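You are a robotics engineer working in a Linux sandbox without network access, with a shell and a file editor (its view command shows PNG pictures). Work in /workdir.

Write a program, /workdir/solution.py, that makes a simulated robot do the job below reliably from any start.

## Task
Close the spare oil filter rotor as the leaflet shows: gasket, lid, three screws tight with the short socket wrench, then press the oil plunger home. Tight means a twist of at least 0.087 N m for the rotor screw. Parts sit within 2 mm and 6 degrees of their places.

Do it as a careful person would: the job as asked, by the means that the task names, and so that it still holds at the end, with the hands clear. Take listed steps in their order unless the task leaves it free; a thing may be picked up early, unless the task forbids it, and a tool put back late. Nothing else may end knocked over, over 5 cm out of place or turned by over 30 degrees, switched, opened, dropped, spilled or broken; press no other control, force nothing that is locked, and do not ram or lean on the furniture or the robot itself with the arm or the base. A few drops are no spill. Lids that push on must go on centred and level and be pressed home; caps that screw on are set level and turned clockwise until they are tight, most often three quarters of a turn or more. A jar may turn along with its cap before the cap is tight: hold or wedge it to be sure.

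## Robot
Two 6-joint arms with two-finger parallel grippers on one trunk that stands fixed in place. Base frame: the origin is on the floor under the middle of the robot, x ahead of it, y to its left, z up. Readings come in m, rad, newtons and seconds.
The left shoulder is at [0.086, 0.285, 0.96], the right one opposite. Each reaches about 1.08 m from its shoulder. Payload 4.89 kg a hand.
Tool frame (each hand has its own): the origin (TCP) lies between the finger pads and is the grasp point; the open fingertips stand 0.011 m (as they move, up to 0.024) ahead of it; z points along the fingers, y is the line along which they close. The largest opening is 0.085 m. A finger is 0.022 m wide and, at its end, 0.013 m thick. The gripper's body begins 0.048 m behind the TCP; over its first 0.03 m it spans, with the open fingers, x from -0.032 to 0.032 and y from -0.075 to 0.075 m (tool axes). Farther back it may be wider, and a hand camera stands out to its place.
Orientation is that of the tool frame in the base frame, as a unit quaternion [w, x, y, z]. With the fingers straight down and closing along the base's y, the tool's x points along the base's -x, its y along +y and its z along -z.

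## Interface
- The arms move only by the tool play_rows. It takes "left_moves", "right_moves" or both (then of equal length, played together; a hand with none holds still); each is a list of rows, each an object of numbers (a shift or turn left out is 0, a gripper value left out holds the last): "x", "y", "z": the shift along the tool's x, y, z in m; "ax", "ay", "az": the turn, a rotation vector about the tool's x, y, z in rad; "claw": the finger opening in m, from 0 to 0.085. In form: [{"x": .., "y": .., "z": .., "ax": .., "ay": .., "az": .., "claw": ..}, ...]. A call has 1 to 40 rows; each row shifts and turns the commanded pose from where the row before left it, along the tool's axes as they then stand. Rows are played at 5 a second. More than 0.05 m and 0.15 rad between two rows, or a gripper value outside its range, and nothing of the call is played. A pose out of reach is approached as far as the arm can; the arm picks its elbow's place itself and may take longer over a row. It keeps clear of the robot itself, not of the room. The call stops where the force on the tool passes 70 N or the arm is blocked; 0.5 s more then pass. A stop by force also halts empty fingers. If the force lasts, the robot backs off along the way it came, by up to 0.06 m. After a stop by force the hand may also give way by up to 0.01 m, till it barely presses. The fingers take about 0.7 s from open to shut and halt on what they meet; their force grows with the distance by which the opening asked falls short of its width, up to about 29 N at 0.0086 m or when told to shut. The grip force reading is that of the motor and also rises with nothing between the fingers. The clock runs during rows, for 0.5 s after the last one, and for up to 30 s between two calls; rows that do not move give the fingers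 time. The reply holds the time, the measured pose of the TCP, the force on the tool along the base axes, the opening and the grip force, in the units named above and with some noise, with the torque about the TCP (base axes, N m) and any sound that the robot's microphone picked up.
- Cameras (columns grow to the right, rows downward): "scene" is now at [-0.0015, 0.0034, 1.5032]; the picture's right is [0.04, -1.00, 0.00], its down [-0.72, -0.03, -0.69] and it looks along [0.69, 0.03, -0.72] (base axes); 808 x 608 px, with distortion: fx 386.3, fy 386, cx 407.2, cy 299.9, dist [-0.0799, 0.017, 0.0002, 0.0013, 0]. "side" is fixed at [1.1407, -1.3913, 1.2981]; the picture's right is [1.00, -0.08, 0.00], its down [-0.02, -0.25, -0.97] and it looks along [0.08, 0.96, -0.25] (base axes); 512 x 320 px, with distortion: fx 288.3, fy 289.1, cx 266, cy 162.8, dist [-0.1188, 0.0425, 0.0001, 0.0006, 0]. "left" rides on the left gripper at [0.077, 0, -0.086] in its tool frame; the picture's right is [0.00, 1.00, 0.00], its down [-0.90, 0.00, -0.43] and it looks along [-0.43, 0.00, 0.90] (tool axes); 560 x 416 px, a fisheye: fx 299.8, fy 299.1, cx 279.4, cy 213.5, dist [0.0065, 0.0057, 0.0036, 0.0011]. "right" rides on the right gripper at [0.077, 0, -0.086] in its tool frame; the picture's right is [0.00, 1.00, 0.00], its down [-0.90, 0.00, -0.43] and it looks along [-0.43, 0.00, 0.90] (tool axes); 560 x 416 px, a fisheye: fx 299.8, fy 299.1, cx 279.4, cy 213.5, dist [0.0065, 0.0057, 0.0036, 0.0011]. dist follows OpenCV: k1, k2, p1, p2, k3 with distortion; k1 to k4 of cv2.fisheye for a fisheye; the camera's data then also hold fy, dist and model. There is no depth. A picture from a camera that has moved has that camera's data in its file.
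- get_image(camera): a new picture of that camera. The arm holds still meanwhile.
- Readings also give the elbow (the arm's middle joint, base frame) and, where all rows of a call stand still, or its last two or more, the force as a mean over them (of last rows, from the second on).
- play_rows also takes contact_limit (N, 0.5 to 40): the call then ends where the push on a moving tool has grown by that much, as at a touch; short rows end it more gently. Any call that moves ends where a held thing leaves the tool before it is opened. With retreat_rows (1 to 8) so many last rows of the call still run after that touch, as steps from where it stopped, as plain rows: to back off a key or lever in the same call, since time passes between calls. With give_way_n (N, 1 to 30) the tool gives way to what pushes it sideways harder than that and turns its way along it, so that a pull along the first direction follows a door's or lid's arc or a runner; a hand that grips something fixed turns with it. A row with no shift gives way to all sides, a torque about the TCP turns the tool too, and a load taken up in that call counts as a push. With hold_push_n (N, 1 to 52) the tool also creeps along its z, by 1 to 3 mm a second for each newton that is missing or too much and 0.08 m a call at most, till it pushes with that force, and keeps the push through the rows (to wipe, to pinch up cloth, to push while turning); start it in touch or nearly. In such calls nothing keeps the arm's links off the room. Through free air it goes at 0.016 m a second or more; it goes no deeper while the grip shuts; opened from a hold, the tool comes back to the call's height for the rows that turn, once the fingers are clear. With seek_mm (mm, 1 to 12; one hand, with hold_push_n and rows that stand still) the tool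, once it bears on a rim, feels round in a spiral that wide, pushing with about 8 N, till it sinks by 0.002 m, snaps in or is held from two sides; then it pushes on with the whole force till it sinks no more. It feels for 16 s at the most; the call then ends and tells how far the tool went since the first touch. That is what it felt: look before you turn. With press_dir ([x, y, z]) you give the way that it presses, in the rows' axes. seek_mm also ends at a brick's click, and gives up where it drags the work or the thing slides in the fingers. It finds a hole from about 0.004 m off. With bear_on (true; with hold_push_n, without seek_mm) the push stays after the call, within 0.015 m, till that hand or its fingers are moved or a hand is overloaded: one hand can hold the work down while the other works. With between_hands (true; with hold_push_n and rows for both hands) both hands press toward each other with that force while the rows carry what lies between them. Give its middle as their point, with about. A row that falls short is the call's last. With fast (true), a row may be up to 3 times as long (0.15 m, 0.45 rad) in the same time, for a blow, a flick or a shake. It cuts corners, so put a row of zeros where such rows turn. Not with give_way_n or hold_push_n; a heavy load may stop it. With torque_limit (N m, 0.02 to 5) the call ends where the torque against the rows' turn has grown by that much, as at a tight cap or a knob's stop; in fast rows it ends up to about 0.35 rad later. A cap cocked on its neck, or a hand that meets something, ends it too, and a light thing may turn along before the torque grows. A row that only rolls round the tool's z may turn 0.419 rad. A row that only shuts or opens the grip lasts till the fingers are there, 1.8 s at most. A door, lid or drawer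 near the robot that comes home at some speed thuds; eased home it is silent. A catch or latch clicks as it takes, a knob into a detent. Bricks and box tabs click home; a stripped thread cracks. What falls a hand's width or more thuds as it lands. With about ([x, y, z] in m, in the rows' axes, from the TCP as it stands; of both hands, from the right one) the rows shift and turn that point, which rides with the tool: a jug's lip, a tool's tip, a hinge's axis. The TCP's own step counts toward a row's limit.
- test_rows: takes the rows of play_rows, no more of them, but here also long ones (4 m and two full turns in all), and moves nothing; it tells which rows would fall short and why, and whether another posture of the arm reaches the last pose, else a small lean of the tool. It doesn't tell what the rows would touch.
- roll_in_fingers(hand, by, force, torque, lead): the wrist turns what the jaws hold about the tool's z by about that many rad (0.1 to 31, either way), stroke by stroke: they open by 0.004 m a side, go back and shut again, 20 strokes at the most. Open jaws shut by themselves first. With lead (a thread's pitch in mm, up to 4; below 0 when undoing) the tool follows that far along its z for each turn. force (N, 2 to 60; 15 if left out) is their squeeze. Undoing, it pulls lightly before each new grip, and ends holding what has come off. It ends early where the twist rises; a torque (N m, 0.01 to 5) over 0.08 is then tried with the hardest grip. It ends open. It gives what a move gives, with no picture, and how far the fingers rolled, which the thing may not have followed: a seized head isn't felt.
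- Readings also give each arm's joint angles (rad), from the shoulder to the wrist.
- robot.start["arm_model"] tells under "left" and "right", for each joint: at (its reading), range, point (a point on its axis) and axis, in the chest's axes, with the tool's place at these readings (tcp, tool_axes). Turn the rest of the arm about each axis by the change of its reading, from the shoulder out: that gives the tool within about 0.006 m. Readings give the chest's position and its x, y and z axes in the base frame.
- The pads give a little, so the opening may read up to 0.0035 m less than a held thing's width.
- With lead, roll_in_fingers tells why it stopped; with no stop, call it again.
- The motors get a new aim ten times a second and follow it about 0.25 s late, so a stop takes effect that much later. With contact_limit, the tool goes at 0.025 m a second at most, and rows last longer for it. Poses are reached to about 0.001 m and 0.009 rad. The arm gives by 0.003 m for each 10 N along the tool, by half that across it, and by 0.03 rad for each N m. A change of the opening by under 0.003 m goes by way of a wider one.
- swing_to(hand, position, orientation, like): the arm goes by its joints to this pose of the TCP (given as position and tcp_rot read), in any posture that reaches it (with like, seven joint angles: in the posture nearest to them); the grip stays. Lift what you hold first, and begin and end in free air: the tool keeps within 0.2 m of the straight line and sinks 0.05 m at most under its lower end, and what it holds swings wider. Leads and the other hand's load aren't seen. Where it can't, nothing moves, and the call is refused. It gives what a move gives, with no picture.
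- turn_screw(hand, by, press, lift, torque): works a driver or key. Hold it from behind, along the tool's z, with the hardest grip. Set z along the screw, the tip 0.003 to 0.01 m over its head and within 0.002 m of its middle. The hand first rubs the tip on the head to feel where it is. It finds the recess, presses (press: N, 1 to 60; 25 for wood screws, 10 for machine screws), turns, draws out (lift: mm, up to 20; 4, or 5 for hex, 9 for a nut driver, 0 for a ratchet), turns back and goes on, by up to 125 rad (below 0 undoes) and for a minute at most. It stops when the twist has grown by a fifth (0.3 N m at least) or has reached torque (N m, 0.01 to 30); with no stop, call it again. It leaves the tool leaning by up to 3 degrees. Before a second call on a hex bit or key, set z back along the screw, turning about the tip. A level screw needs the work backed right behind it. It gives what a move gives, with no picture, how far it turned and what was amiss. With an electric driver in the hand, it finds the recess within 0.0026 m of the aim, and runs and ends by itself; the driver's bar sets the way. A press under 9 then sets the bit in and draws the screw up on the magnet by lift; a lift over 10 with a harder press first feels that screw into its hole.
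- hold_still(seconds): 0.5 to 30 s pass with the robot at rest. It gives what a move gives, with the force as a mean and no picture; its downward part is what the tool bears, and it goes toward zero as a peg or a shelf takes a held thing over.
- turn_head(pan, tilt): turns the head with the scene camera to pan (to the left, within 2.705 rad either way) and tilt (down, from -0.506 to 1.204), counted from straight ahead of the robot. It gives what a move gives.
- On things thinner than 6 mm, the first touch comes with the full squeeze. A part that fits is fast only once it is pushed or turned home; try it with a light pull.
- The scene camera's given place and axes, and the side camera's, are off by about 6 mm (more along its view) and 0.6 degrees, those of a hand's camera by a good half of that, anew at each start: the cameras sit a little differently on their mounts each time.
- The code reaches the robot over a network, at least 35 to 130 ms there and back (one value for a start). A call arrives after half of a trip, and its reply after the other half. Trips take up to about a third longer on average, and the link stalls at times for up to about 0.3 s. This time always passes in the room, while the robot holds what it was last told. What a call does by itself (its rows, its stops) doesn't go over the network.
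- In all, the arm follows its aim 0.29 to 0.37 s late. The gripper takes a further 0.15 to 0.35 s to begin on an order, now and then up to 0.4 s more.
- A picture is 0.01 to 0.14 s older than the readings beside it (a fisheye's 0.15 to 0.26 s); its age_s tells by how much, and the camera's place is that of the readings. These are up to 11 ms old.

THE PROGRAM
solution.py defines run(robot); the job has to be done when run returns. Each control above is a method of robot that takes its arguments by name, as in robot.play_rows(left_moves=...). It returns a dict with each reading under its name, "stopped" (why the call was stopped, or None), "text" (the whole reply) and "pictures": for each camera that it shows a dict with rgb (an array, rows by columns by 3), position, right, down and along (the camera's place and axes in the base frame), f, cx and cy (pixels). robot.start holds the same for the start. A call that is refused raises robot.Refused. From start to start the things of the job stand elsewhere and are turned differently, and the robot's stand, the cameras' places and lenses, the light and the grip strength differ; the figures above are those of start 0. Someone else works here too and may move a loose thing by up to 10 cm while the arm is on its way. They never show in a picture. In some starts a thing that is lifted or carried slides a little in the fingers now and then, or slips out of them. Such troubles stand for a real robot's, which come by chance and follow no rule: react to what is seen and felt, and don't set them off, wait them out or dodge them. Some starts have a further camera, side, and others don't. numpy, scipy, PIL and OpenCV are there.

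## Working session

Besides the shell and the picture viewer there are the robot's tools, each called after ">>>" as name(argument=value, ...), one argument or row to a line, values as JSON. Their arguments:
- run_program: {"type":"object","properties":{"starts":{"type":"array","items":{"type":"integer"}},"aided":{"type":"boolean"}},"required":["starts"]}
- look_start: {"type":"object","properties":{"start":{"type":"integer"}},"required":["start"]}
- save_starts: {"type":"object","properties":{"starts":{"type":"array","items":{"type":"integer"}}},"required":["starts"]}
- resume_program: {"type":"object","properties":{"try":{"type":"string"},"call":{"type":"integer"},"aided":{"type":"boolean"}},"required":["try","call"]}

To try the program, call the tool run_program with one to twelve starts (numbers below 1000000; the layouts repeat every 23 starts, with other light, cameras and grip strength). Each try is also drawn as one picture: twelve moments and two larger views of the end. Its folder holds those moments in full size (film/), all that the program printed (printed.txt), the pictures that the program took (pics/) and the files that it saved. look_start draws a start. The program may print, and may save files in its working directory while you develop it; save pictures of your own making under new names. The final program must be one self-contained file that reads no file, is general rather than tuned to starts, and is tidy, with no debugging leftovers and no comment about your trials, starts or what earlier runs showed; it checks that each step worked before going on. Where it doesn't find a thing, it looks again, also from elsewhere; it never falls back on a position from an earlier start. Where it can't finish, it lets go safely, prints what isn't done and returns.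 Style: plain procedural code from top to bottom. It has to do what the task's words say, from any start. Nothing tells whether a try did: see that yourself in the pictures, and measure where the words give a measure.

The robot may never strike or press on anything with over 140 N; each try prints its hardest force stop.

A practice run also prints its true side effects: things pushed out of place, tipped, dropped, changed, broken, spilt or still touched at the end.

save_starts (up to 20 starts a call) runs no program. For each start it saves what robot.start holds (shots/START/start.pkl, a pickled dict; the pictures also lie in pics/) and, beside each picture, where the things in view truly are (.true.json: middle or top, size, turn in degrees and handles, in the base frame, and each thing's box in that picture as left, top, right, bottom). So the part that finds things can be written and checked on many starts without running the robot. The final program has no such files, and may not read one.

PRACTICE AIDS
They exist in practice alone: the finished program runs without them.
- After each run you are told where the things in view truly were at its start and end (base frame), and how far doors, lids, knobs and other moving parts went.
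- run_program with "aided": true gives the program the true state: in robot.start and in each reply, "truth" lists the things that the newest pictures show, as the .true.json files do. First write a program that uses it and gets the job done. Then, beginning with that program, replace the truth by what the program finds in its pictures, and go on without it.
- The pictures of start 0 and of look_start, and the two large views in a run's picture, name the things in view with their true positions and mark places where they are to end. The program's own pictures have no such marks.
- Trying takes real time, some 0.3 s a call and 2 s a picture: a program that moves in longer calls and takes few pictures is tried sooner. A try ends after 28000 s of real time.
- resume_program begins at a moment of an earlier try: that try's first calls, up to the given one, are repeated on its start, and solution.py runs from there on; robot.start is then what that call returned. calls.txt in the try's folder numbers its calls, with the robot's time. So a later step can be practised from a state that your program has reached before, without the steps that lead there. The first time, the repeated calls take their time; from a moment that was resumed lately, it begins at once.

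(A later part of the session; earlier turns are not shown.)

```bash
cd /workdir; ls; ls src v | head -80; wc -l src/*.py; cat build.sh
```

```text
__pycache__
build.sh
cal0.npy
cam.py
dset.py
ev.sh
gl.sh
kin.py
lg.sh
lib0.py
mkres.py
off.py
pics
runs
sc.sh
sh.py
shots
solution.py
src
st.sh
start0
t1.py
t10.py
t11.py
t12.py
t13.py
t14.py
t15.py
t15p.py
t16.py
t17.py
t18.py
t19.py
t2.py
t20.py
t21.py
t22.py
t23.py
t24.py
t25.py
t26.py
t27.py
t28.py
t29.py
t3.py
t30.py
t31.py
t32.py
t33.py
t34.py
t35.py
t35b.py
t36.py
t37.py
t38.py
t39.py
t4.py
t40.py
t41.py
t42.py
t43.py
t44.py
t45.py
t46.py
t47.py
t48.py
t49.py
t5.py
t50.py
t51.py
t52.py
t53.py
t54.py
t55.py
t56.py
t57.py
t58.py
t59.py
t6.py
t60.py
t61.py
t62.py
t63.py
t7.py
t8.py
t9.py
t_cal.py
t_list.py
t_mos.py
t_prof.py
t_q.py
t_show.py
t_tri.py
v
src:
a_core.py
b_cam.py
c_match.py
d_find.py
e_plan.py
f_steps.py
g_wrench.py
h_run.py
x_collect.py
x_common.py
x_debug.py
x_drop.py
x_e1.py
x_e2.py
x_e3.py
x_e4.py
x_e6.py
x_e7.py
x_e8.py
x_hand.py
x_q.py
x_res.py
x_state.py

v:
_off.py
a.png
a1.png
b.png
c.png
covA.png
covB.png
d.png
e.py
e30.py
e31.py
e32.py
e33.py
e34.py
e35.py
e36.py
e37.py
e38.py
e39.py
e40.py
e41.py
e42.py
e43.py
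e44.py
e45.py
e46.py
e47.py
e48.py
e49.py
e50.py
e51.py
e52.py
e53.py
e54.py
e55.py
e56.py
e57.py
e58.py
e59.py
e60.py
e_plan_keep.py
e_plan_steep.py
edit1.py
feat.pkl
heights.pkl
heights0.pkl
heights1.pkl
inhand.png
insp.png
lost.png
lost2.png
lying.pkl
lying_res.pkl
m1.png
   241 src/a_core.py
    95 src/b_cam.py
   185 src/c_match.py
   459 src/d_find.py
   253 src/e_plan.py
   490 src/f_steps.py
   125 src/g_wrench.py
    66 src/h_run.py
    42 src/x_collect.py
    22 src/x_common.py
    64 src/x_debug.py
    45 src/x_drop.py
    18 src/x_e1.py
    30 src/x_e2.py
    46 src/x_e3.py
     3 src/x_e4.py
    57 src/x_e6.py
    35 src/x_e7.py
    30 src/x_e8.py
    23 src/x_hand.py
    21 src/x_q.py
    36 src/x_res.py
     2 src/x_state.py
  2388 total
#!/bin/bash
# build.sh dev|final [extra files]
cd /workdir; F="src/a_core.py src/b_cam.py src/c_match.py src/d_find.py src/e_plan.py src/f_steps.py src/g_wrench.py src/h_run.py"
if [ "$1" = final ]; then cat $F | grep -v '#D$' > solution.py; else shift; cat $F src/x_debug.py "$@" > solution.py; fi
python3 -m py_compile solution.py && wc -l solution.py
```

```bash
cd /workdir; cat src/a_core.py src/e_plan.py
```

```text
"""Closes the spare oil filter rotor: gasket, lid, three screws, plunger.

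All lengths are in m and all places in the base frame unless a name says otherwise.
"""
import itertools

import cv2
import numpy as np
from scipy import fft, ndimage, signal
from scipy.optimize import least_squares
from scipy.spatial.transform import Rotation

HANDS = ("left", "right")
SIDE = {"left": 1.0, "right": -1.0}
OTHER = {"left": "right", "right": "left"}
UP = np.array([0.0, 0.0, 1.0])
DOWN = np.diag([-1.0, 1.0, -1.0])  # the tool's axes with the fingers straight down
CLEAR = 0.935  # the height of the TCP at which a hand and its load pass over all on the bench

state = {}  # the link to the robot, its newest readings and what has been found


class Snag(Exception):
    """A step did not work."""


# ---------------------------------------------------------------- geometry

def turn(vector):
    return Rotation.from_rotvec(vector).as_matrix()


def unit(vector):
    return vector / np.linalg.norm(vector, axis=-1, keepdims=True)


def heading(angle):
    return np.stack([np.cos(angle), np.sin(angle), np.zeros_like(angle)], -1)


def bearing(vector):
    return np.arctan2(vector[..., 1], vector[..., 0])


def wrap(angle, period=2 * np.pi):
    return (angle + period / 2) % period - period / 2


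def gap(a, b):
    """Distance as seen from above."""
    return np.linalg.norm((np.asarray(a) - b)[..., :2], axis=-1)


def at_height(point, z):
    return np.array([point[0], point[1], z])


def swing(a, b):
    """Rotation vector of the shortest turn from direction a to direction b."""
    axis = np.cross(a, b)
    sine = np.linalg.norm(axis)
    return axis * np.arctan2(sine, a @ b) / max(sine, 1e-12)


def rotation_vector(matrix):
    return Rotation.from_matrix(matrix).as_rotvec()


def attitude(yaw, pitch=0.0, roll=0.0):
    """Tool axes: turned by yaw, the fingers pitched away from the camera's side."""
    return turn(UP * yaw) @ turn([roll, -pitch, 0.0]) @ DOWN


def tilted(hand, yaw, angle=np.pi / 4):
    """Tool axes with the fingers swung from straight down toward the other hand."""
    return turn([-SIDE[hand] * angle, 0.0, 0.0]) @ attitude(yaw)


# ---------------------------------------------------------------- arms

def order(control, **arguments):
    reply = getattr(state["robot"], control)(**arguments)
    state["now"].update(reply)
    return reply


def pose(hand):
    w, x, y, z = state["now"][hand + "_tcp_rot"]
    return np.array(state["now"][hand + "_position"]), Rotation.from_quat([x, y, z, w]).as_matrix()


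def opening(hand):
    return state["now"][hand + "_gripper_width"]


def nearest_hand(place):
    return min(HANDS, key=lambda hand: gap(place, state["arms"][hand]["point"][0]))


def arm_heading(hand, position):
    """The direction in which the arm points when its tool is at this place."""
    outward = position - state["arms"][hand]["point"][0]
    return bearing(outward) + SIDE[hand] * np.arcsin(0.134 / np.hypot(*outward[:2]))


def reachable(hand, position, axes):
    """Whether the arm takes this pose with some bend left in its elbow and wrist."""
    model = state["arms"][hand]
    home, limits = np.array(model["at"]), np.array(model["range"])
    pivots, spindles = np.array(model["point"]), np.array(model["axis"])
    goal = position - state["now"]["chest position"]
    angles = home.copy()
    angles[6] = SIDE[hand] * (split(hand, position, axes)[0] - arm_heading(hand, position))
    for _ in range(25):
        steps = turn(spindles * (angles - home)[:, None])
        frame, shift, lines = np.eye(3), np.zeros(3), []
        for step, pivot, spindle in zip(steps, pivots, spindles):
            lines.append((frame @ spindle, frame @ pivot + shift))
            shift, frame = shift + frame @ (pivot - step @ pivot), frame @ step
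        tcp = frame @ model["tcp"] + shift
        miss = np.r_[goal - tcp, rotation_vector(axes @ model["tool_axes"] @ frame.T)]
        if np.abs(miss).max() < 3e-4:
            inside = np.allclose(angles, np.clip(angles, *limits.T))
            return inside and angles[3] > 0.22 and abs(angles[6]) < 2.75
        direction, through = np.array(lines).transpose(1, 0, 2)
        jacobian = np.c_[np.cross(direction, tcp - through), direction].T
        change = np.linalg.lstsq(jacobian, miss, rcond=1e-4)[0]
        angles += change * min(1.0, 0.5 / np.abs(change).max())
    return False


def drawn_in(hand, position, axes):
    """The pose, shifted toward the arm's base if it is just out of reach."""
    inward = unit(at_height(state["arms"][hand]["point"][0] - position, 0.0))
    for distance in np.arange(0.0, 0.15, 0.005):
        if reachable(hand, position + distance * inward, axes):
            return position + distance * inward, axes
    return position, axes


def split(hand, position, axes):
    """Tool axes as a yaw, within half a turn of the arm's own heading, and a lean."""
    lean, pan = swing(-UP, axes[:, 2]), arm_heading(hand, position)
    return pan + wrap(bearing(-turn(-lean) @ axes[:, 0]) - pan), lean


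def poses_between(hand, start, goal, count):
    (yaw0, lean0), (yaw1, lean1) = split(hand, *start), split(hand, *goal)
    return [(start[0] + s * (goal[0] - start[0]),
             turn(lean0 + s * (lean1 - lean0)) @ attitude(yaw0 + s * (yaw1 - yaw0)))
            for s in np.linspace(0, 1, count + 1)]


def row_count(hand, start, goal):
    (yaw0, lean0), (yaw1, lean1) = split(hand, *start), split(hand, *goal)
    angle = abs(yaw1 - yaw0) + np.linalg.norm(lean1 - lean0)
    return int(max(np.linalg.norm(goal[0] - start[0]) / 0.045, angle / 0.14)) + 1


def rows_through(poses):
    rows = []
    for (p0, r0), (p1, r1) in zip(poses, poses[1:]):
        values = np.r_[r0.T @ (p1 - p0), rotation_vector(r0.T @ r1)]
        rows.append(dict(zip(("x", "y", "z", "ax", "ay", "az"), map(float, values))))
    return rows


def play(hand, rows, **limits):
    """Plays rows; returns whether a limit that was asked for ended them."""
    stopped = order("play_rows", **{hand + "_moves": rows}, **limits)["stopped"]
    if stopped and (not limits or "left the tool" in stopped):
        raise Snag(stopped)
    return bool(stopped)


def move_both(goals, claw=None):
    count = max(row_count(hand, pose(hand), goal) for hand, goal in goals.items())
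    moves = {}
    for hand, goal in goals.items():
        moves[hand + "_moves"] = rows_through(poses_between(hand, pose(hand), goal, count)) + [{}]
        if claw is not None and hand not in state["held"]:
            moves[hand + "_moves"][0]["claw"] = claw
    for first in range(0, count + 1, 40):
        reply = order("play_rows", **{key: rows[first:first + 40] for key, rows in moves.items()})
        if reply["stopped"]:
            raise Snag(reply["stopped"])


def move(hand, position, axes, claw=None):
    move_both({hand: (position, axes)}, claw)


def settle(hand, position, axes, lever=np.zeros(3), tolerance=0.0005):
    """Moves to a pose and corrects it till the tool's point at the lever is in its place."""
    move(hand, position, axes)
    for trim in range(4):
        here, frame = pose(hand)
        miss = position + axes @ lever - here - frame @ lever
        if np.all(np.abs(miss @ axes) < np.add(tolerance, 0.0001 * trim)):
            break
        play(hand, rows_through([(here, frame), (here + 0.7 * miss, frame)]))
    note("settle", trim, miss * 1e3, rotation_vector(axes @ frame.T) * 1e3, quiet=True)  #D


def feel(hand, way, step, force):
    """Moves by this vector in short steps; returns whether a touch ended the move."""
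    here, frame = pose(hand)
    count = int(np.clip(np.linalg.norm(way) / step, 1, 38))
    path = [(here + share * way, frame) for share in np.linspace(0, 1, count + 1)]
    return play(hand, rows_through(path) + [{}], contact_limit=force)


def withdraw(hand, height=CLEAR):
    """Backs the hand out along its fingers, up to this height."""
    move(hand, *raised(hand, *pose(hand), height))


def back_off(hand, distance=0.035):
    position, axes = pose(hand)
    move(hand, position - distance * axes[:, 2], axes)


def raised(hand, position, axes, height):
    return drawn_in(hand, position - axes[:, 2] * max(height - position[2], 0.0) / max(-axes[2, 2], 0.5), axes)


def parked(hand):
    return np.array([0.62, 0.42 * SIDE[hand], 1.0]), DOWN


def hover(hand, position, axes, claw=None, height=CLEAR):
    """Goes up and across at this height till the fingers point at a place; the other hand makes way."""
    for each, level in ((OTHER[hand], CLEAR), (hand, height)):
        if pose(each)[0][2] < raised(each, *pose(each), level)[0][2] - 0.005:
            withdraw(each, level)
    move_both({hand: raised(hand, position, axes, height), OTHER[hand]: parked(OTHER[hand])}, claw)


def travel(hand, position, axes, claw=None, height=CLEAR):
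    hover(hand, position, axes, claw, height)
    move(hand, position, axes)


# ---------------------------------------------------------------- planning a grip

# A seat is a pose that a part may be given. A hold is the tool's place and axes in the axes of a part.
# A grip is a hold with the fingers' opening before and after they shut, what speaks against it, and
# its use: to "fit" the part as it is held, to "pass on" to the other hand, or to "set aside".

# Grips on the head of an upright part: the two openings, the fingertips' height over the part's foot,
# how far a ledge under the fingertips reaches, and the pitches and shifts on the pad that may be used.
HEAD_GRIPS = {
    "lid": (0.036, 0.0204, 0.0128, 0.011, (0.0, 0.25, -0.25), (0.0,)),
    "screw": (0.02, 0.008, 0.0107, 0.0035, (0.0, 0.25, -0.25), (0.0, 0.005, -0.005)),
    "plunger": (0.026, 0.0146, 0.014, 0.005, (0.0, 0.25, -0.25, 0.5, -0.5), (0.0, 0.004, -0.004)),
    "wrench": (0.03, 0.0088, 0.057, 0.0, (0.0,), (0.0,)),
}
# Grips on the stem of a fallen part: the two openings, the place of the pads' edge along its axis,
# and how far the ledge next to that edge reaches.
STEM_GRIPS = {
    "lid": (0.054, 0.0394, 0.004, 0.0),
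    "screw": (0.016, 0.005, 0.0073, 0.0046),
    "plunger": (0.02, 0.009, 0.0088, 0.0058),
    "wrench": (0.028, 0.0136, 0.026, 0.0),
}


def tool_at(origin, axes, grip):
    return origin + axes @ grip["hold"][0], axes @ grip["hold"][1]


def hold_of(origin, axes, position, frame):
    return (position - origin) @ axes, axes.T @ frame


def lever_of(grip):
    """The part's origin in tool axes."""
    return -grip["hold"][0] @ grip["hold"][1]


def standoff(grip):
    """How far back from a hold the fingertips are well clear of the part."""
    position, frame = grip["hold"]
    return 0.043 - ((rims(grip["kind"]) - position) @ frame[:, 2]).min()


def lowest_tip(position, axes, width):
    """Height of the fingertips' lowest corner."""
    return position[2] + fingertips(width) * axes[2, 2] - np.abs(axes[2, :2]) @ [0.011, width / 2 + 0.013]


def head_grip(kind, yaw, pitch=0.0, shift=0.0):
    wide, width, height, ledge, _, _ = HEAD_GRIPS[kind]
    frame = attitude(yaw, pitch)
    position = UP * (height + ledge * abs(np.tan(pitch))) - frame @ [shift, 0.0, fingertips(width)]
    holes_hidden = abs(wrap(yaw, THIRDS[1])) if kind == "lid" else 0.0
    return dict(kind=kind, use="fit", hold=(position, frame), wide=wide, width=width, rest=np.eye(3),
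                cost=0.012 * abs(pitch) + 0.4 * abs(shift) + 0.004 * holes_hidden)


def head_grips(part):
    """Grips on an upright part, with the fingertips no lower than the bench."""
    kind = part["kind"]
    yaws = np.arange(0, 2 * np.pi, np.pi if kind == "wrench" else np.pi / 12)
    for yaw, pitch, shift in itertools.product(yaws, *HEAD_GRIPS[kind][4:]):
        grip = head_grip(kind, yaw, pitch, shift)
        lift = max(TABLE - lowest_tip(*tool_at(part["origin"], part["axes"], grip), grip["width"]), 0.0)
        yield dict(grip, hold=(grip["hold"][0] + lift * UP, grip["hold"][1]), cost=grip["cost"] + 2 * lift)


def gasket_grips(part):
    """Grips across the whole gasket or only across its band, with the fingertips under both edges."""
    origin, axes = part["origin"], part["axes"]
    spans = (-0.037, 0.085, 1), (0.0175, 0.03, 1), (0.0175, 0.03, -1)
    depths = (0.0018, 0.0034, 0.007) if "gasket" in state["last seen"] else (0.0034,)
    for spoke, (inner, wide, side), rolled, depth in itertools.product(
            heading(np.arange(24) * np.pi / 12) @ axes.T, spans, (0, 1), depths):
        frame = attitude(bearing(side * spoke) - np.pi / 2, 0.0, rolled * side * np.arcsin(spoke[2]))
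        edges = np.outer((inner, 0.037), spoke) @ frame
        width = np.ptp(edges[:, 1])
        position = origin + frame @ [0.0, edges[:, 1].mean(), edges[:, 2].max() + depth - fingertips(width)]
        steep = frame[:, 2] @ axes[:, 2] > -0.92
        if lowest_tip(position, frame, width) > TABLE - 0.0005 and abs(spoke[2]) < 0.3:
            yield dict(kind="gasket", use="set aside" if steep else "fit", rest=axes if steep else np.eye(3),
                       hold=hold_of(origin, axes, position, frame), width=width, wide=wide,
                       cost=0.006 * (inner > 0) + 0.3 * np.ptp(edges[:, 2]) - depth)


def scraping_grips(part):
    """Grips across a gasket that lies flat on the bench, where only the corners of pitched fingers catch it."""
    origin, axes = part["origin"], part["axes"]
    for yaw, pitch in itertools.product(np.arange(24) * np.pi / 12, (0.35, -0.35)):
        frame = attitude(yaw, pitch)
        position = origin + frame @ [0.009 * np.sign(frame[2, 0]), 0.0, -fingertips(0.074)]
        position[2] += TABLE - lowest_tip(position, frame, 0.074)
        yield dict(kind="gasket", use="fit", rest=np.eye(3), hold=hold_of(origin, axes, position, frame),
                   width=0.074, wide=0.079, cost=0.0, scraping=True)


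def stem_grips(part):
    """Grips on a lying or upturned part that leave its head free for the other hand."""
    kind, origin, axes = part["kind"], part["origin"], part["axes"]
    wide, width, edge, ledge = STEM_GRIPS[kind]
    rise = axes[2, 2]
    if rise < -0.7:
        holds = [((edge - fingertips(width)) * UP, turn(UP * yaw)) for yaw in np.arange(12) * np.pi / 6]
    else:
        way = unit(at_height(axes[:, 2], 0.0))
        corner = origin + edge * axes[:, 2] - ledge * abs(rise) * way
        corner[2] = max(corner[2] - 0.004, surface(part)[:, 2].min() + 0.001)
        position = corner - 0.011 * way + fingertips(width) * UP
        holds = [hold_of(origin, axes, position, attitude(bearing(side * way)))
                 for side in ((1, -1) if rise < 0.2 else (1,))]
    for hold in holds:
        yield dict(kind=kind, use="pass on", hold=hold, wide=wide, width=width, rest=axes, cost=0.0)


def pinches(part):
    """Grips on a small part from any side, only good for carrying it to where there is more room."""
    kind, origin, axes = part["kind"], part["origin"], part["axes"]
    points, head = surface(part), origin + 0.7 * length(kind) * axes[:, 2]
    pitches, shifts = (0.0, 0.2, -0.2, 0.45, -0.45, 0.6, -0.75), (0.0, 0.006, -0.006, 0.009, -0.009)
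    for yaw, pitch, shift in itertools.product(np.arange(24) * np.pi / 12, pitches, shifts):
        frame = attitude(yaw, pitch)
        across = (points - head) @ frame[:, 1]
        position = head + frame @ [shift, (across.min() + across.max()) / 2, 0.0]
        position += frame[:, 2] * (points[:, 2].min() + 0.001 - lowest_tip(position, frame, 0.0)) / frame[2, 2]
        depth = (position - head) @ frame[:, 2] + fingertips(0.0)
        askew = abs(np.sin(2 * np.arccos(np.clip(axes[:, 2] @ frame[:, 1], -1, 1))))
        if depth > 0.0:
            yield dict(kind=kind, use="set aside", hold=hold_of(origin, axes, position, frame),
                       wide=np.ptp(across) + 0.008, width=0.006, rest=axes,
                       cost=0.011 + 0.003 * (askew + pitch ** 2) + 0.3 * abs(shift) + 2 * max(0.003 - depth, 0.0))


def shaft_grips(part):
    """Grips along the shaft of the lying wrench, only good for carrying it to where there is more room."""
    origin, axes = part["origin"], part["axes"]
    for along, side in itertools.product(np.arange(0.045, 0.1, 0.01), (1, -1)):
        position = origin + along * axes[:, 2] + (fingertips(0.008) - 0.005) * UP
        hold = hold_of(origin, axes, position, attitude(bearing(side * axes[:, 2])))
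        yield dict(kind="wrench", use="set aside", hold=hold, wide=0.018, width=0.008, rest=axes,
                   cost=0.011 + 0.05 * abs(along - 0.075))


def grips_for(part):
    if part["kind"] == "gasket":
        yield from gasket_grips(part)
        yield from scraping_grips(part) if part["origin"][2] < TABLE + 0.003 else ()
    elif "stray" not in part:
        yield from stem_grips(part) if fallen(part) else head_grips(part)
    if part["kind"] in SMALL:
        yield from pinches(part)
    if part["kind"] == "wrench" and fallen(part):
        yield from shaft_grips(part)


def obstacles(place, without):
    """Points on all that stands near this place, save one part."""
    heights, distance = state["heights"], gap(BENCH, place)
    tops = BENCH + UP * heights[..., None]
    wide = (BENCH + UP * ndimage.maximum_filter(heights, 3)[..., None])[::3, ::3]
    points = [tops[(distance < 0.06) & (heights > TABLE)],
              wide[(np.abs(distance[::3, ::3] - 0.14) < 0.08) & (wide[..., 2] > TABLE)]]
    beside = ndimage.minimum_filter(heights, 3)
    beside[(gap(BENCH, state["rotor"][0]) < 0.04) & (beside < DRUM_FOOT)] = DRUM_FOOT
    for z in np.arange(TABLE + 0.006, 0.84, 0.006):
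        points.append(BENCH[(distance < 0.06) & (heights > z) & (beside < z)] + UP * z)
    points += [surface(part) for part in state["parts"] if part is not without
               and gap(part["origin"], place) < 0.22]
    return np.vstack(points + [place - UP])


def clearance(points, position, axes, grip):
    """How near the hand comes to any of the points on its way along the fingers to this pose."""
    local = np.float32((points - position) @ axes)
    local[:, 1] = np.abs(local[:, 1])
    boxes = np.float32(np.vstack([hand_boxes(grip["wide"]), hand_boxes(grip["width"])[:1]]))
    boxes[:, 0, 2] = -1.0
    outside = np.maximum(boxes[:, None, 0] - local, local - boxes[:, None, 1])
    return float((np.linalg.norm(np.maximum(outside, 0), axis=-1) + np.minimum(outside.max(-1), 0)).min())


def passes(position, axes, grip):
    """Whether a hand and its load have room at this pose."""
    points = obstacles(position, None)
    load = position + (rims(grip["kind"]) - grip["hold"][0]) @ grip["hold"][1] @ axes.T
    below = gap(points, load.mean(0)) < gap(load, load.mean(0)).max() + 0.02
    return clearance(points, position, axes, grip) > 0.014 and (points[below, 2] < load[:, 2].min() - 0.016).all()


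def carrying_height(hand, goal):
    """The lowest safe height for the held part's way, so that it would not fall far."""
    for height in np.arange(0.84, CLEAR, 0.012):
        way = poses_between(hand, raised(hand, *pose(hand), height), raised(hand, *goal, height), 12)
        if all(passes(position, axes, state["held"][hand]) for position, axes in way):
            return height
    return CLEAR


def wrist_turn(hand, position, axes):
    return abs(split(hand, position, axes)[0] - arm_heading(hand, position))


def best_seat(hand, part, grip, seats):
    """A seat that this hand reaches with room to spare; the groups of seats are tried in order."""
    for group in seats:
        points, options = obstacles(group[0][0], part), []
        for seat in group:
            tool = tool_at(*seat, grip)
            room = clearance(points, *tool, grip)
            if room > 0.0:
                options.append((min(room, 0.012) - 0.0005 * wrist_turn(hand, *tool), seat, tool))
        for _, seat, (position, axes) in sorted(options, key=lambda option: -option[0]):
            if reachable(hand, position + 0.02 * UP, axes):
                return seat
    return None


def serves(hand, part, grip, seats):
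    """Whether a part that is taken with this grip can go on to one of the seats."""
    if not seats or grip["use"] == "set aside":
        return True
    if grip["use"] == "pass on":
        hand, grip = OTHER[hand], head_grip(part["kind"], 0.0)
    return best_seat(hand, part, grip, seats) is not None


def plan_grip(part, seats):
    """The hand and the grip that leave the most room and let the part reach a seat, with their merit."""
    points, options = obstacles(middle(part), part), []
    for grip in grips_for(part):
        position, axes = tool_at(part["origin"], part["axes"], grip)
        room = clearance(points, position, axes, grip)
        failures = sum(abs(axes[:, 1] @ closing) > 0.92 for closing in misses_at(part))
        for hand in HANDS:
            stretch = gap(position, state["arms"][hand]["point"][0])
            if room > -0.002 and axes[2, 2] < -0.7 and stretch < 1.1:
                awkward = 0.0004 * wrist_turn(hand, position, axes) + 0.003 * stretch
                options.append((min(3 * room, room, 0.012) - grip["cost"] - 0.006 * failures - awkward, hand, grip))
    for merit, hand, grip in sorted(options, key=lambda option: -option[0]):
        if reachable(hand, *tool_at(part["origin"], part["axes"], grip)) and serves(hand, part, grip, seats):
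            note("plan", part["kind"], hand, grip["use"], "room", round(1e3 * clearance(points, *tool_at(part["origin"], part["axes"], grip), grip), 1), "tool", *tool_at(part["origin"], part["axes"], grip)[1].T[[0, 2]].round(2), quiet=True)  #D
            return merit, hand, grip
    return -np.inf, None, None


def seats_at(origin, axes, count):
    """The same seat, turned about the upright in this many ways."""
    return [(origin, turn(UP * 2 * np.pi * k / count) @ axes) for k in range(count)]


def seats_on_rotor(place, z, count):
    return seats_at(at_height(place, z), state["rotor"][1], count)
```

```bash
cd /workdir; cat src/f_steps.py
```

```text
# ---------------------------------------------------------------- holding a part

def forget(part):
    state["parts"] = [other for other in state["parts"] if other is not part]
    state["last seen"][part["kind"]] = middle(part)


def loose(kind):
    """The known parts of a kind that are not fitted yet; looks for one if there is none."""
    parts = [part for part in state["parts"] if part["kind"] == kind and not part.get("fitted")]
    return [part for part in parts if "stray" in part] or parts or [search(kind, state["last seen"].get(kind))]


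def pose_in(hand):
    """The pose of the part that a hand holds."""
    (position, frame), grip = pose(hand), state["held"][hand]
    return position + frame @ lever_of(grip), frame @ grip["hold"][1].T


def note_pose(hand, origin, axes):
    state["held"][hand]["hold"] = hold_of(origin, axes, *pose(hand))


def holding(hand):
    return hand in state["held"] and opening(hand) > state["held"][hand]["width"] - 0.003


def check_hold(hand):
    if not holding(hand):
        raise Snag(f"the {state['held'][hand]['kind']} has left the fingers")


def give_up_grip(hand, why):
    """Ends a try in which the grip proved of no use; the next try will take the part anew."""
    state["held"][hand]["use"] = "set aside"
    raise Snag(f"the {state['held'][hand]['kind']} {why}")


def shut_on(hand, part, grip):
    settle(hand, *tool_at(part["origin"], part["axes"], grip), tolerance=(0.0006, 0.0008, 0.0003))
    shut = {"claw": grip["width"] - 0.005 if part["kind"] == "gasket" else 0.0}
    if grip.get("scraping"):  # unless they press on the bench, the fingertips ride over the edge
        play(hand, [{}] * 8, hold_push_n=14)
        play(hand, [shut] + [{}] * 6, hold_push_n=14)
    else:
        play(hand, [shut])
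    note("shut", part["kind"], round(opening(hand) * 1e3, 1), (pose(hand)[0] - tool_at(part["origin"], part["axes"], grip)[0]) @ pose(hand)[1] * 1e3)  #D
    part["felt"] = opening(hand)


def onto_flats(hand, screw, grip):
    """A screw pivots in a grip across the corners of its head, so this takes it by the flats instead."""
    points, options = obstacles(middle(screw), None), []
    for twelfth in turn(np.outer([1, -1], UP * np.pi / 6)):
        turned = dict(grip, hold=(twelfth @ grip["hold"][0], twelfth @ grip["hold"][1]), wide=0.015)
        tool = tool_at(screw["origin"], screw["axes"], turned)
        options.append((clearance(points, *tool, turned) if reachable(hand, *tool) else -1.0, turned))
    room, turned = max(options, key=lambda option: option[0])
    if room < -0.001:
        return grip
    play(hand, [{"claw": turned["wide"]}])
    shut_on(hand, screw, turned)
    return dict(turned, wide=grip["wide"])


def grasp(hand, part, grip):
    """Closes in on a part along the fingers and shuts them; returns whether they hold it."""
    position, axes = tool_at(part["origin"], part["axes"], grip)
    move(hand, position - (standoff(grip) - 0.006) * axes[:, 2], axes)
    if feel(hand, position - 0.001 * axes[:, 2] - pose(hand)[0], 0.002, 4.0):
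        note("blocked", part["kind"], (pose(hand)[0] - position) * 1e3)  #D
        return False
    shut_on(hand, part, grip)
    if (part["kind"], grip["use"]) == ("screw", "fit") and 0.0086 < opening(hand) < 0.0098:
        grip = onto_flats(hand, part, grip)
    if not -0.003 < opening(hand) - grip["width"] < (0.02 if grip["use"] == "set aside" else 0.0018):
        play(hand, [{"claw": grip["wide"]}])
        return False
    position, axes = tool_at(part["origin"], part["axes"], grip)
    shift = (pose(hand)[0] - position) @ axes * [1, 0, 1]
    state["held"][hand] = dict(grip, hold=(grip["hold"][0] + grip["hold"][1] @ shift, grip["hold"][1]))
    return True


def let_go(hand):
    """Opens the fingers; returns the part, which is taken to stay where it is."""
    origin, axes = pose_in(hand)
    grip = state["held"].pop(hand)
    state["last seen"][grip["kind"]] = origin
    play(hand, [{"claw": grip["wide"]}])
    return dict(kind=grip["kind"], origin=origin, axes=axes)


def inspect(hand):
    """The other hand's camera measures how a part really sits in the fingers."""
    observer, kind = OTHER[hand], state["held"][hand]["kind"]
    frame, plane = tilted(hand, 0.0), tilted(observer, SIDE[observer] * np.pi / 2)
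    spot, half = at_height(free_spot(HANDS), 0.92), length(kind) / 2
    position = spot - frame @ (lever_of(state["held"][hand]) + half * state["held"][hand]["hold"][1][2])
    aside = position - (0.07 + 2 * half) * frame[:, 2]
    travel(hand, aside, DOWN)  # tilted only from here, the part's weight never pulls it sideways off the pads
    move_both({hand: (aside, frame), observer: (spot - plane @ [0.055, 0.0, 0.05 + half], plane)}, claw=0.0)
    backdrop = look(observer)
    move(hand, position, frame)
    view = silhouette(look(observer), backdrop)
    blank_out(view, hand)
    origin, axes = pose_in(hand)
    pivot = pose(hand)[0] + 0.016 * frame[:, 2]
    for slack, span, grain in ((0.6, 0.01 + half / 4, 0.0006), (0.09, 0.003, 0.0003), (0.018, 0.001, 0.0002)):
        turns = turn(np.linspace(-slack, slack, 25)[:, None] * frame[:, 1])
        poses = [(pivot + each @ (origin - pivot), each @ axes) for each in turns]
        origin, axes, fit = match([view], [(LIGHT, SOLIDS[kind])], poses, span, grain, plane)
    note("inspect", kind, (origin - pose_in(hand)[0]) @ pose(hand)[1] * 1e3, np.degrees(rotation_vector(axes @ pose_in(hand)[1].T) @ pose(hand)[1])[1], round(fit, 2))  #D
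    check(dict(kind=kind, origin=origin, axes=axes), "inspected")  #D
    clear = fit > (0.2 if kind == "wrench" else 0.15)
    if clear:
        note_pose(hand, origin, axes)
    back_off(observer, 0.08)
    move(hand, position, DOWN)
    check_hold(hand)
    across, _, ahead = lever_of(state["held"][hand])
    if (kind, state["held"][hand]["use"]) == ("wrench", "fit") and (not clear or abs(across) > 0.02 or ahead > 0.1):
        give_up_grip(hand, "has slid too far in the fingers")


def offer(hand):
    """Turns the head of the held part toward the other hand."""
    headward = state["held"][hand]["hold"][1][2]
    if headward[2] > 0.7:
        frame = turn(0.6 * SIDE[hand] * UP) @ tilted(hand, SIDE[hand] * np.pi / 2, np.pi / 2)
        move(hand, at_height(pose(hand)[0], 1.0), frame)
    else:
        frames = [tilted(hand, yaw) for yaw in (np.pi / 2, -np.pi / 2)]
        move(hand, pose(hand)[0], max(frames, key=lambda frame: frame[2] @ headward))


def hand_over(giver):
    """Stands up a part that is held by its stem: the other hand takes it by its head."""
    taker, kind = OTHER[giver], state["held"][giver]["kind"]
    inspect(giver)
    offer(giver)
    origin, axes = pose_in(giver)
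    grips = [head_grip(kind, yaw) for yaw in np.arange(0, 2 * np.pi, np.pi if kind == "wrench" else np.pi / 6)]
    away = pose(giver)[1][:, 2] + [-0.2, 0.0, 0.2]
    grip = max(grips, key=lambda grip: axes @ grip["hold"][1][:, 0] @ away)
    move(taker, *tool_at(origin + (standoff(grip) + 0.04) * axes[:, 2], axes, grip), claw=grip["wide"])
    if not grasp(taker, dict(kind=kind, origin=origin, axes=axes), grip):
        back_off(taker, standoff(grip) + 0.04)
        give_up_grip(giver, "was not passed on")
    let_go(giver)
    back_off(giver, 0.08)
    note("handed over", opening(taker))  #D
    inspect(taker)
    return taker


# ---------------------------------------------------------------- setting down

HOLE_DEPTHS = {"lid": 0.004, "screw": 0.0047, "plunger": 0.01, "wrench": BLOCK_TOP - BLOCK_FLOOR}


def measure_disc_in(hand):
    """Measures how the gasket or the lid is shifted and turned in the fingers."""
    kind, (origin, axes) = state["held"][hand]["kind"], pose_in(hand)
    found, turned, fit = fit_disc([look(hand)], kind, origin, 0.008, axes, 0.3)
    note("in hand", kind, (found - origin) @ pose(hand)[1] * 1e3, np.degrees(rotation_vector(turned @ axes.T)[2]), round(fit, 3))  #D
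    check(dict(kind=kind, origin=found, axes=turned), "in hand")  #D
    if fit > LEAST_FIT[kind]:
        note_pose(hand, found, turned)


def carry(hand, seats, height):
    """Brings the held part to this height over the best of the seats; returns that seat."""
    grip = state["held"][hand]
    seat = best_seat(hand, None, grip, seats)
    if seat is None:
        give_up_grip(hand, "cannot be brought to its place")
    goal = tool_at(seat[0] + height * UP, seat[1], grip)
    note("carry", grip["kind"], carrying_height(hand, goal), quiet=True)  #D
    travel(hand, *goal, height=carrying_height(hand, goal))
    check_hold(hand)
    if grip["kind"] in DISCS and grip["use"] == "fit":
        measure_disc_in(hand)
    return seat


def aim(hand, origin, axes):
    """Brings the held part exactly to this pose."""
    grip = state["held"][hand]
    settle(hand, *tool_at(origin, axes, grip), lever_of(grip), (0.0005, 0.0005, 0.001))


def lower(hand, height, force=2.5):
    """Lowers the held part till it touches or its foot is at this height; returns the foot's height."""
    feel(hand, UP * (height - pose_in(hand)[0][2]), 0.001, force)
    return pose_in(hand)[0][2]


def set_aside(hand, seats=()):
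    """Puts the held part on the bare bench, turned so that it can go on to the seats; returns the place."""
    kind, rest, spot = state["held"][hand]["kind"], state["held"][hand]["rest"], free_spot([hand])
    prop = np.eye(3)
    if kind == "wrench" and rest[2, 2] > 0.5:  # held from its top, it is let down from halfway to lying
        rest, prop = tipped(90, 0.0), tipped(-45, 0.0)
    options = []
    for yaw in np.arange(12) * np.pi / 6:
        origin, axes = resting(kind, spot, TABLE, turn(UP * yaw) @ rest)
        part = dict(kind=kind, origin=origin, axes=axes)
        merit = plan_grip(part, seats)[0] - (height_under(surface(part)) > TABLE).mean()
        options.append((merit, [(origin, axes @ prop)]))
    origin, _ = carry(hand, [group for _, group in sorted(options, key=lambda option: -option[0])], 0.02)
    lower(hand, origin[2] - 0.004)
    let_go(hand)
    withdraw(hand)
    note("set aside", kind, origin)  #D
    return spot


def empty_hands():
    for hand, grip in list(state["held"].items()):
        search(grip["kind"], set_aside(hand))


def ease_in(hand, seat):
    """Lowers the lid by light touches, which do not drag the gasket; returns whether it went in."""
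    for offset in np.r_[np.zeros((2, 3)), 0.001 * heading(np.arange(5) * 2.5)]:
        aim(hand, seat[0] + offset + 0.009 * UP, seat[1])
        proud = lower(hand, seat[0][2] - 0.002) - seat[0][2]
        note("touch", "lid", offset[:2] * 1e3, (pose_in(hand)[0] - seat[0]) * 1e3)  #D
        check_hold(hand)
        if proud < 0.002:
            return True
    return False


def feel_in(hand, seat):
    """Seeks the hole in a small spiral; returns whether the held part went in."""
    kind = state["held"][hand]["kind"]
    depth, push = HOLE_DEPTHS[kind], 5 if kind == "screw" else 8
    aim(hand, seat[0] + (depth + 0.006) * UP, seat[1])
    for _ in range(4 if kind == "wrench" else 2):
        play(hand, [{}] * 3, hold_push_n=push, seek_mm=3, press_dir=(-UP @ pose(hand)[1]).tolist())
        note("seek", kind, (pose_in(hand)[0] - seat[0]) * 1e3, str(state["now"]["stopped"])[-110:-45])  #D
        check_hold(hand)
        if kind == "screw":
            if feel(hand, 0.007 * UP, 0.001, 3.0):  # its thread has caught, so it resists a light pull
                return True
        elif pose_in(hand)[0][2] - seat[0][2] < 0.45 * depth:
            return pose_in(hand)[0][2] - seat[0][2] > -0.01
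    return False


def insert(hand, seats):
    """Puts the held part into the hole at one of the seats; returns that seat."""
    kind = state["held"][hand]["kind"]
    for index in range(3):
        if index:
            inspect(hand)
        seat = carry(hand, seats, HOLE_DEPTHS[kind] + 0.018)
        if (ease_in if kind == "lid" else feel_in)(hand, seat):
            return seat
        position, axes = pose(hand)
        move(hand, position + (HOLE_DEPTHS[kind] + 0.015) * UP, axes)
    give_up_grip(hand, "did not go into its hole")


def release(hand, seat):
    """Lets go of a part in its seat; returns the part with a picture of it."""
    distance = standoff(state["held"][hand])
    part = dict(let_go(hand), origin=seat[0], axes=seat[1])
    back_off(hand, distance + 0.005)
    return dict(part, views=[look(hand)])


def record(part):
    forget(part)
    state["parts"].append(dict(part, fitted=True))
    check(part, "set")  #D


# ---------------------------------------------------------------- picking up

def still_there(part, view):
    """Checks a part's place in a close picture and makes it more exact."""
    kind, origin, axes = part["kind"], part["origin"], part["axes"]
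    layers = LOOKS["wrench hub"] if kind == "wrench" and not fallen(part) else look_of(part)
    seen, _, fit = match([view], layers, [(origin, axes)], 0.005, 0.0003)
    note("still_there", kind, (seen - origin)[:2] * 1e3, round(fit, 2), quiet=True)  #D
    if fit < 0.75 * LEAST_FIT[kind] or gap(seen, origin) > 0.0025:
        return False
    spin = 0.005 if kind in DISCS else 0.04 if kind in SMALL and fallen(part) else 0.0
    steps = [(0.0, spin * UP)] if spin else []
    part["origin"], part["axes"], _ = polish([view] + part["views"][:2], layers, origin, axes, steps, 0.0003)
    return True


def take(hand, part, grip):
    """Tries one grip on a part; where that fails, it finds out how the part lies now."""
    kind, (position, axes) = part["kind"], tool_at(part["origin"], part["axes"], grip)
    above = position - standoff(grip) * axes[:, 2]
    hover(hand, above, axes, grip["wide"])
    blocked = feel(hand, above - pose(hand)[0], 0.01, 10.0)
    seen = not blocked and (still_there(part, look(hand)) or bool(misses_at(part)))
    check(part, "before")  #D
    forget(part)
    if seen and grasp(hand, part, grip):
        return
    if kind in SMALL and grip["use"] == "fit" and abs(part.pop("felt", 0.0) - STEM_GRIPS[kind][1]) < 0.001:
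        back_off(hand)
        state["parts"].append(dict(part, origin=2 * middle(part) - part["origin"], axes=part["axes"] @ DOWN))
    else:
        state["misses"].append((middle(part), seen * axes[:, 1]))
        search(kind, middle(part))


def pick_up(kind, seats):
    """Takes a part of this kind so that it can go to one of the seats; returns the hand."""
    for _ in range(8):
        for hand, grip in list(state["held"].items()):
            if grip["kind"] == kind and grip["use"] != "set aside":
                return hand if grip["use"] == "fit" else hand_over(hand)
            search(grip["kind"], set_aside(hand, seats if grip["kind"] == kind else ()))
        plans = [(*plan_grip(part, seats), part) for part in loose(kind)]
        _, hand, grip, part = max(plans, key=lambda plan: plan[0])
        if hand is None:
            forget(part)
            state["misses"].append((middle(part), np.zeros(3)))
            raise Snag(f"the {kind} is out of reach")
        take(hand, part, grip)
    raise Snag(f"the {kind} could not be picked up")


# ---------------------------------------------------------------- gasket and lid

def as_laid(part):
    """The gasket or lid on the rotor as its pictures show it, and the shift and turn that it lacks."""
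    kind, (centre, holes) = part["kind"], state["rotor"]
    origin, axes, fit = fit_disc(part["views"], kind, part["origin"], 0.012)
    spin = wrap(bearing(holes[:, 0]) - bearing(axes[:, 0]), THIRDS[1])
    note("laid", kind, (origin - centre)[:2] * 1e3, round(-np.degrees(spin), 2), round(fit, 2))  #D
    check(dict(kind=kind, origin=origin, axes=axes), "laid")  #D
    if fit < LEAST_FIT[kind]:
        raise Snag(f"the {kind} does not lie on the rotor")
    return dict(part, origin=origin, axes=axes), at_height(centre - origin, 0.0), spin


def in_line(shift, spin, slack):
    return gap(shift, 0.0) < slack and abs(spin) < 0.028


def line_up(hand, gasket):
    """Slides the gasket on the rotor under the fingertips till its holes are in line."""
    for _ in range(5):
        gasket, shift, spin = as_laid(gasket)
        if in_line(shift, spin, 0.0015):
            return record(gasket)
        ahead = arm_heading(hand, gasket["origin"])
        frame = attitude(ahead + wrap(bearing(shift) - ahead, np.pi))
        move(hand, gasket["origin"] + (fingertips(0.044) + 0.0135) * UP, frame, claw=0.044)
        feel(hand, -0.016 * UP, 0.001, 2.5)
        here = pose(hand)[0]
        path = [(here + share * shift, turn(share * spin * UP) @ frame) for share in np.linspace(0, 1, 13)]
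        play(hand, [{}] * 3 + rows_through(path) + [{}], hold_push_n=5)
        back_off(hand)
        gasket.update(origin=state["rotor"][0], views=[look(hand)])
    raise Snag("the gasket does not lie in its place")


def on_rotor(part, reach):
    return gap(part["origin"], state["rotor"][0]) < reach and part["origin"][2] > FACE - 0.02


def fit_gasket():
    centre = state["rotor"][0]
    if not state["held"] and on_rotor(loose("gasket")[0], 0.026):
        hand, gasket = nearest_hand(centre), loose("gasket")[0]
        forget(gasket)
        travel(hand, *drawn_in(hand, gasket["origin"] + 0.06 * UP, attitude(0.0)), claw=0.085)
        return line_up(hand, dict(gasket, views=[look(hand)]))
    hand = pick_up("gasket", [seats_on_rotor(centre, FACE + 0.025, 3)])
    below = lowest_tip(*state["held"][hand]["hold"], state["held"][hand]["width"])
    origin, axes = carry(hand, [seats_on_rotor(centre, FACE + 0.0031 - min(below, -0.0034), 3)], 0.018)
    aim(hand, origin + 0.01 * UP, axes)
    aim(hand, at_height(origin, lower(hand, origin[2])), axes)
    line_up(hand, release(hand, (centre, axes)))


def check_gasket():
    """A snag with the lid may have shifted the gasket, so this uncovers it and lines it up anew."""
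    if not state["held"] and on_rotor(loose("lid")[0], 0.07):
        pick_up("lid", [])
    empty_hands()
    for gasket in fitted("gasket"):
        gasket["fitted"] = False
    fit_gasket()


def press_on(hand, top, force):
    """Presses on the top of a part with shut fingers; returns by how much the part stands too high."""
    axes = attitude(split(hand, *pose(hand))[0])
    move(hand, top + (fingertips(0.0) + 0.015) * UP, axes, claw=0.0)
    feel(hand, -0.016 * UP, 0.002, 4.0)
    play(hand, [{}] * 8, hold_push_n=force)
    proud = pose(hand)[0][2] - fingertips(0.0) - top[2]
    note("pressed", proud * 1e3, np.array(state["now"][hand + "_wrist_force"]))  #D
    back_off(hand)
    return proud


def lid_in_place():
    """Whether a lid that has left the fingers sits in its place after all."""
    if state["held"] or not on_rotor(loose("lid")[0], 0.004) or fallen(loose("lid")[0]):
        return False
    lid, shift, spin = as_laid(loose("lid")[0])
    hand, top = nearest_hand(lid["origin"]), at_height(lid["origin"], LID_SEAT + length("lid"))
    hover(hand, top, attitude(arm_heading(hand, top)), 0.0)
    return in_line(shift, spin, 0.0022) and abs(press_on(hand, top, 5)) < 0.002


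def fit_lid():
    if state["again"] and lid_in_place():
        lid = loose("lid")[0]
        lid.update(origin=at_height(lid["origin"], LID_SEAT), axes=state["rotor"][1])
        return record(lid)
    if state["again"]:
        check_gasket()
    seats = [seats_on_rotor(state["rotor"][0], LID_SEAT, 3)]
    hand = pick_up("lid", seats)
    lid, shift, spin = as_laid(release(hand, insert(hand, seats)))
    if not in_line(shift, spin, 0.0022):
        state["parts"].append(lid)
        raise Snag("the lid's holes are not in line")
    record(lid)


# ---------------------------------------------------------------- screws and plunger

def empty_holes():
    """The bolt holes without a screw, the farthest first."""
    holes = sorted(holes_of(*state["rotor"]), key=lambda hole: -hole[0])
    return [hole for hole in holes if all(gap(hole, screw["origin"]) > 0.01 for screw in fitted("screw"))]


def screw_stands_in(hole, views):
    origin, _, fit = match(views, LOOKS["screw"], [(hole, np.eye(3))], 0.003, 0.0003)
    bare = match(views, LOOKS["hole"], [(at_height(hole, LID_TOP), np.eye(3))], 0.002, 0.0003)[2]
    note("in hole?", (origin - hole)[:2] * 1e3, round(fit, 2), round(bare, 2))  #D
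    return fit > LEAST_FIT["screw"] and bare < 1.8 * fit and gap(origin, hole) < 0.0016


def check_screws():
    """After a snag: a screw may stand in its hole after all, or lie in the way of the next one."""
    centre = state["rotor"][0]
    views = views_around(centre)
    for hole in empty_holes():
        if screw_stands_in(hole, views):
            record(dict(kind="screw", origin=hole, axes=np.eye(3)))
    if sum(part["kind"] == "screw" for part in state["parts"]) < 3:
        state["parts"] += filter(beyond_doubt, find("screw", views, 1, TILTS["screw"], centre))
        check(state["parts"][-1], "noted")  #D


def fit_screws():
    if state["again"] and not state["held"]:
        check_screws()
    while empty_holes():
        seats = [seats_on_rotor(hole, FACE, 24) for hole in empty_holes()]
        hand = pick_up("screw", seats)
        screw = release(hand, insert(hand, seats))
        if not screw_stands_in(screw["origin"], screw["views"]):
            raise Snag("a screw does not stand in its hole")
        record(screw)
        note("screw done")  #D


def fit_plunger():
    seats = [seats_on_rotor(state["rotor"][0], FACE + 0.01, 24)]
    hand = pick_up("plunger", seats)
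    seat = insert(hand, seats)
    note("plunger down", (pose_in(hand)[0] - seat[0]) * 1e3)  #D
    plunger = release(hand, seat)
    state["parts"].append(plunger)
    proud = press_on(hand, seat[0] + length("plunger") * UP, 20)
    snapshot(hand, "plunger set")  #D
    if abs(proud) > 0.002:
        plunger["origin"] = seat[0] + max(proud, 0.0) * UP
        raise Snag("the plunger is not home")
    record(plunger)
```

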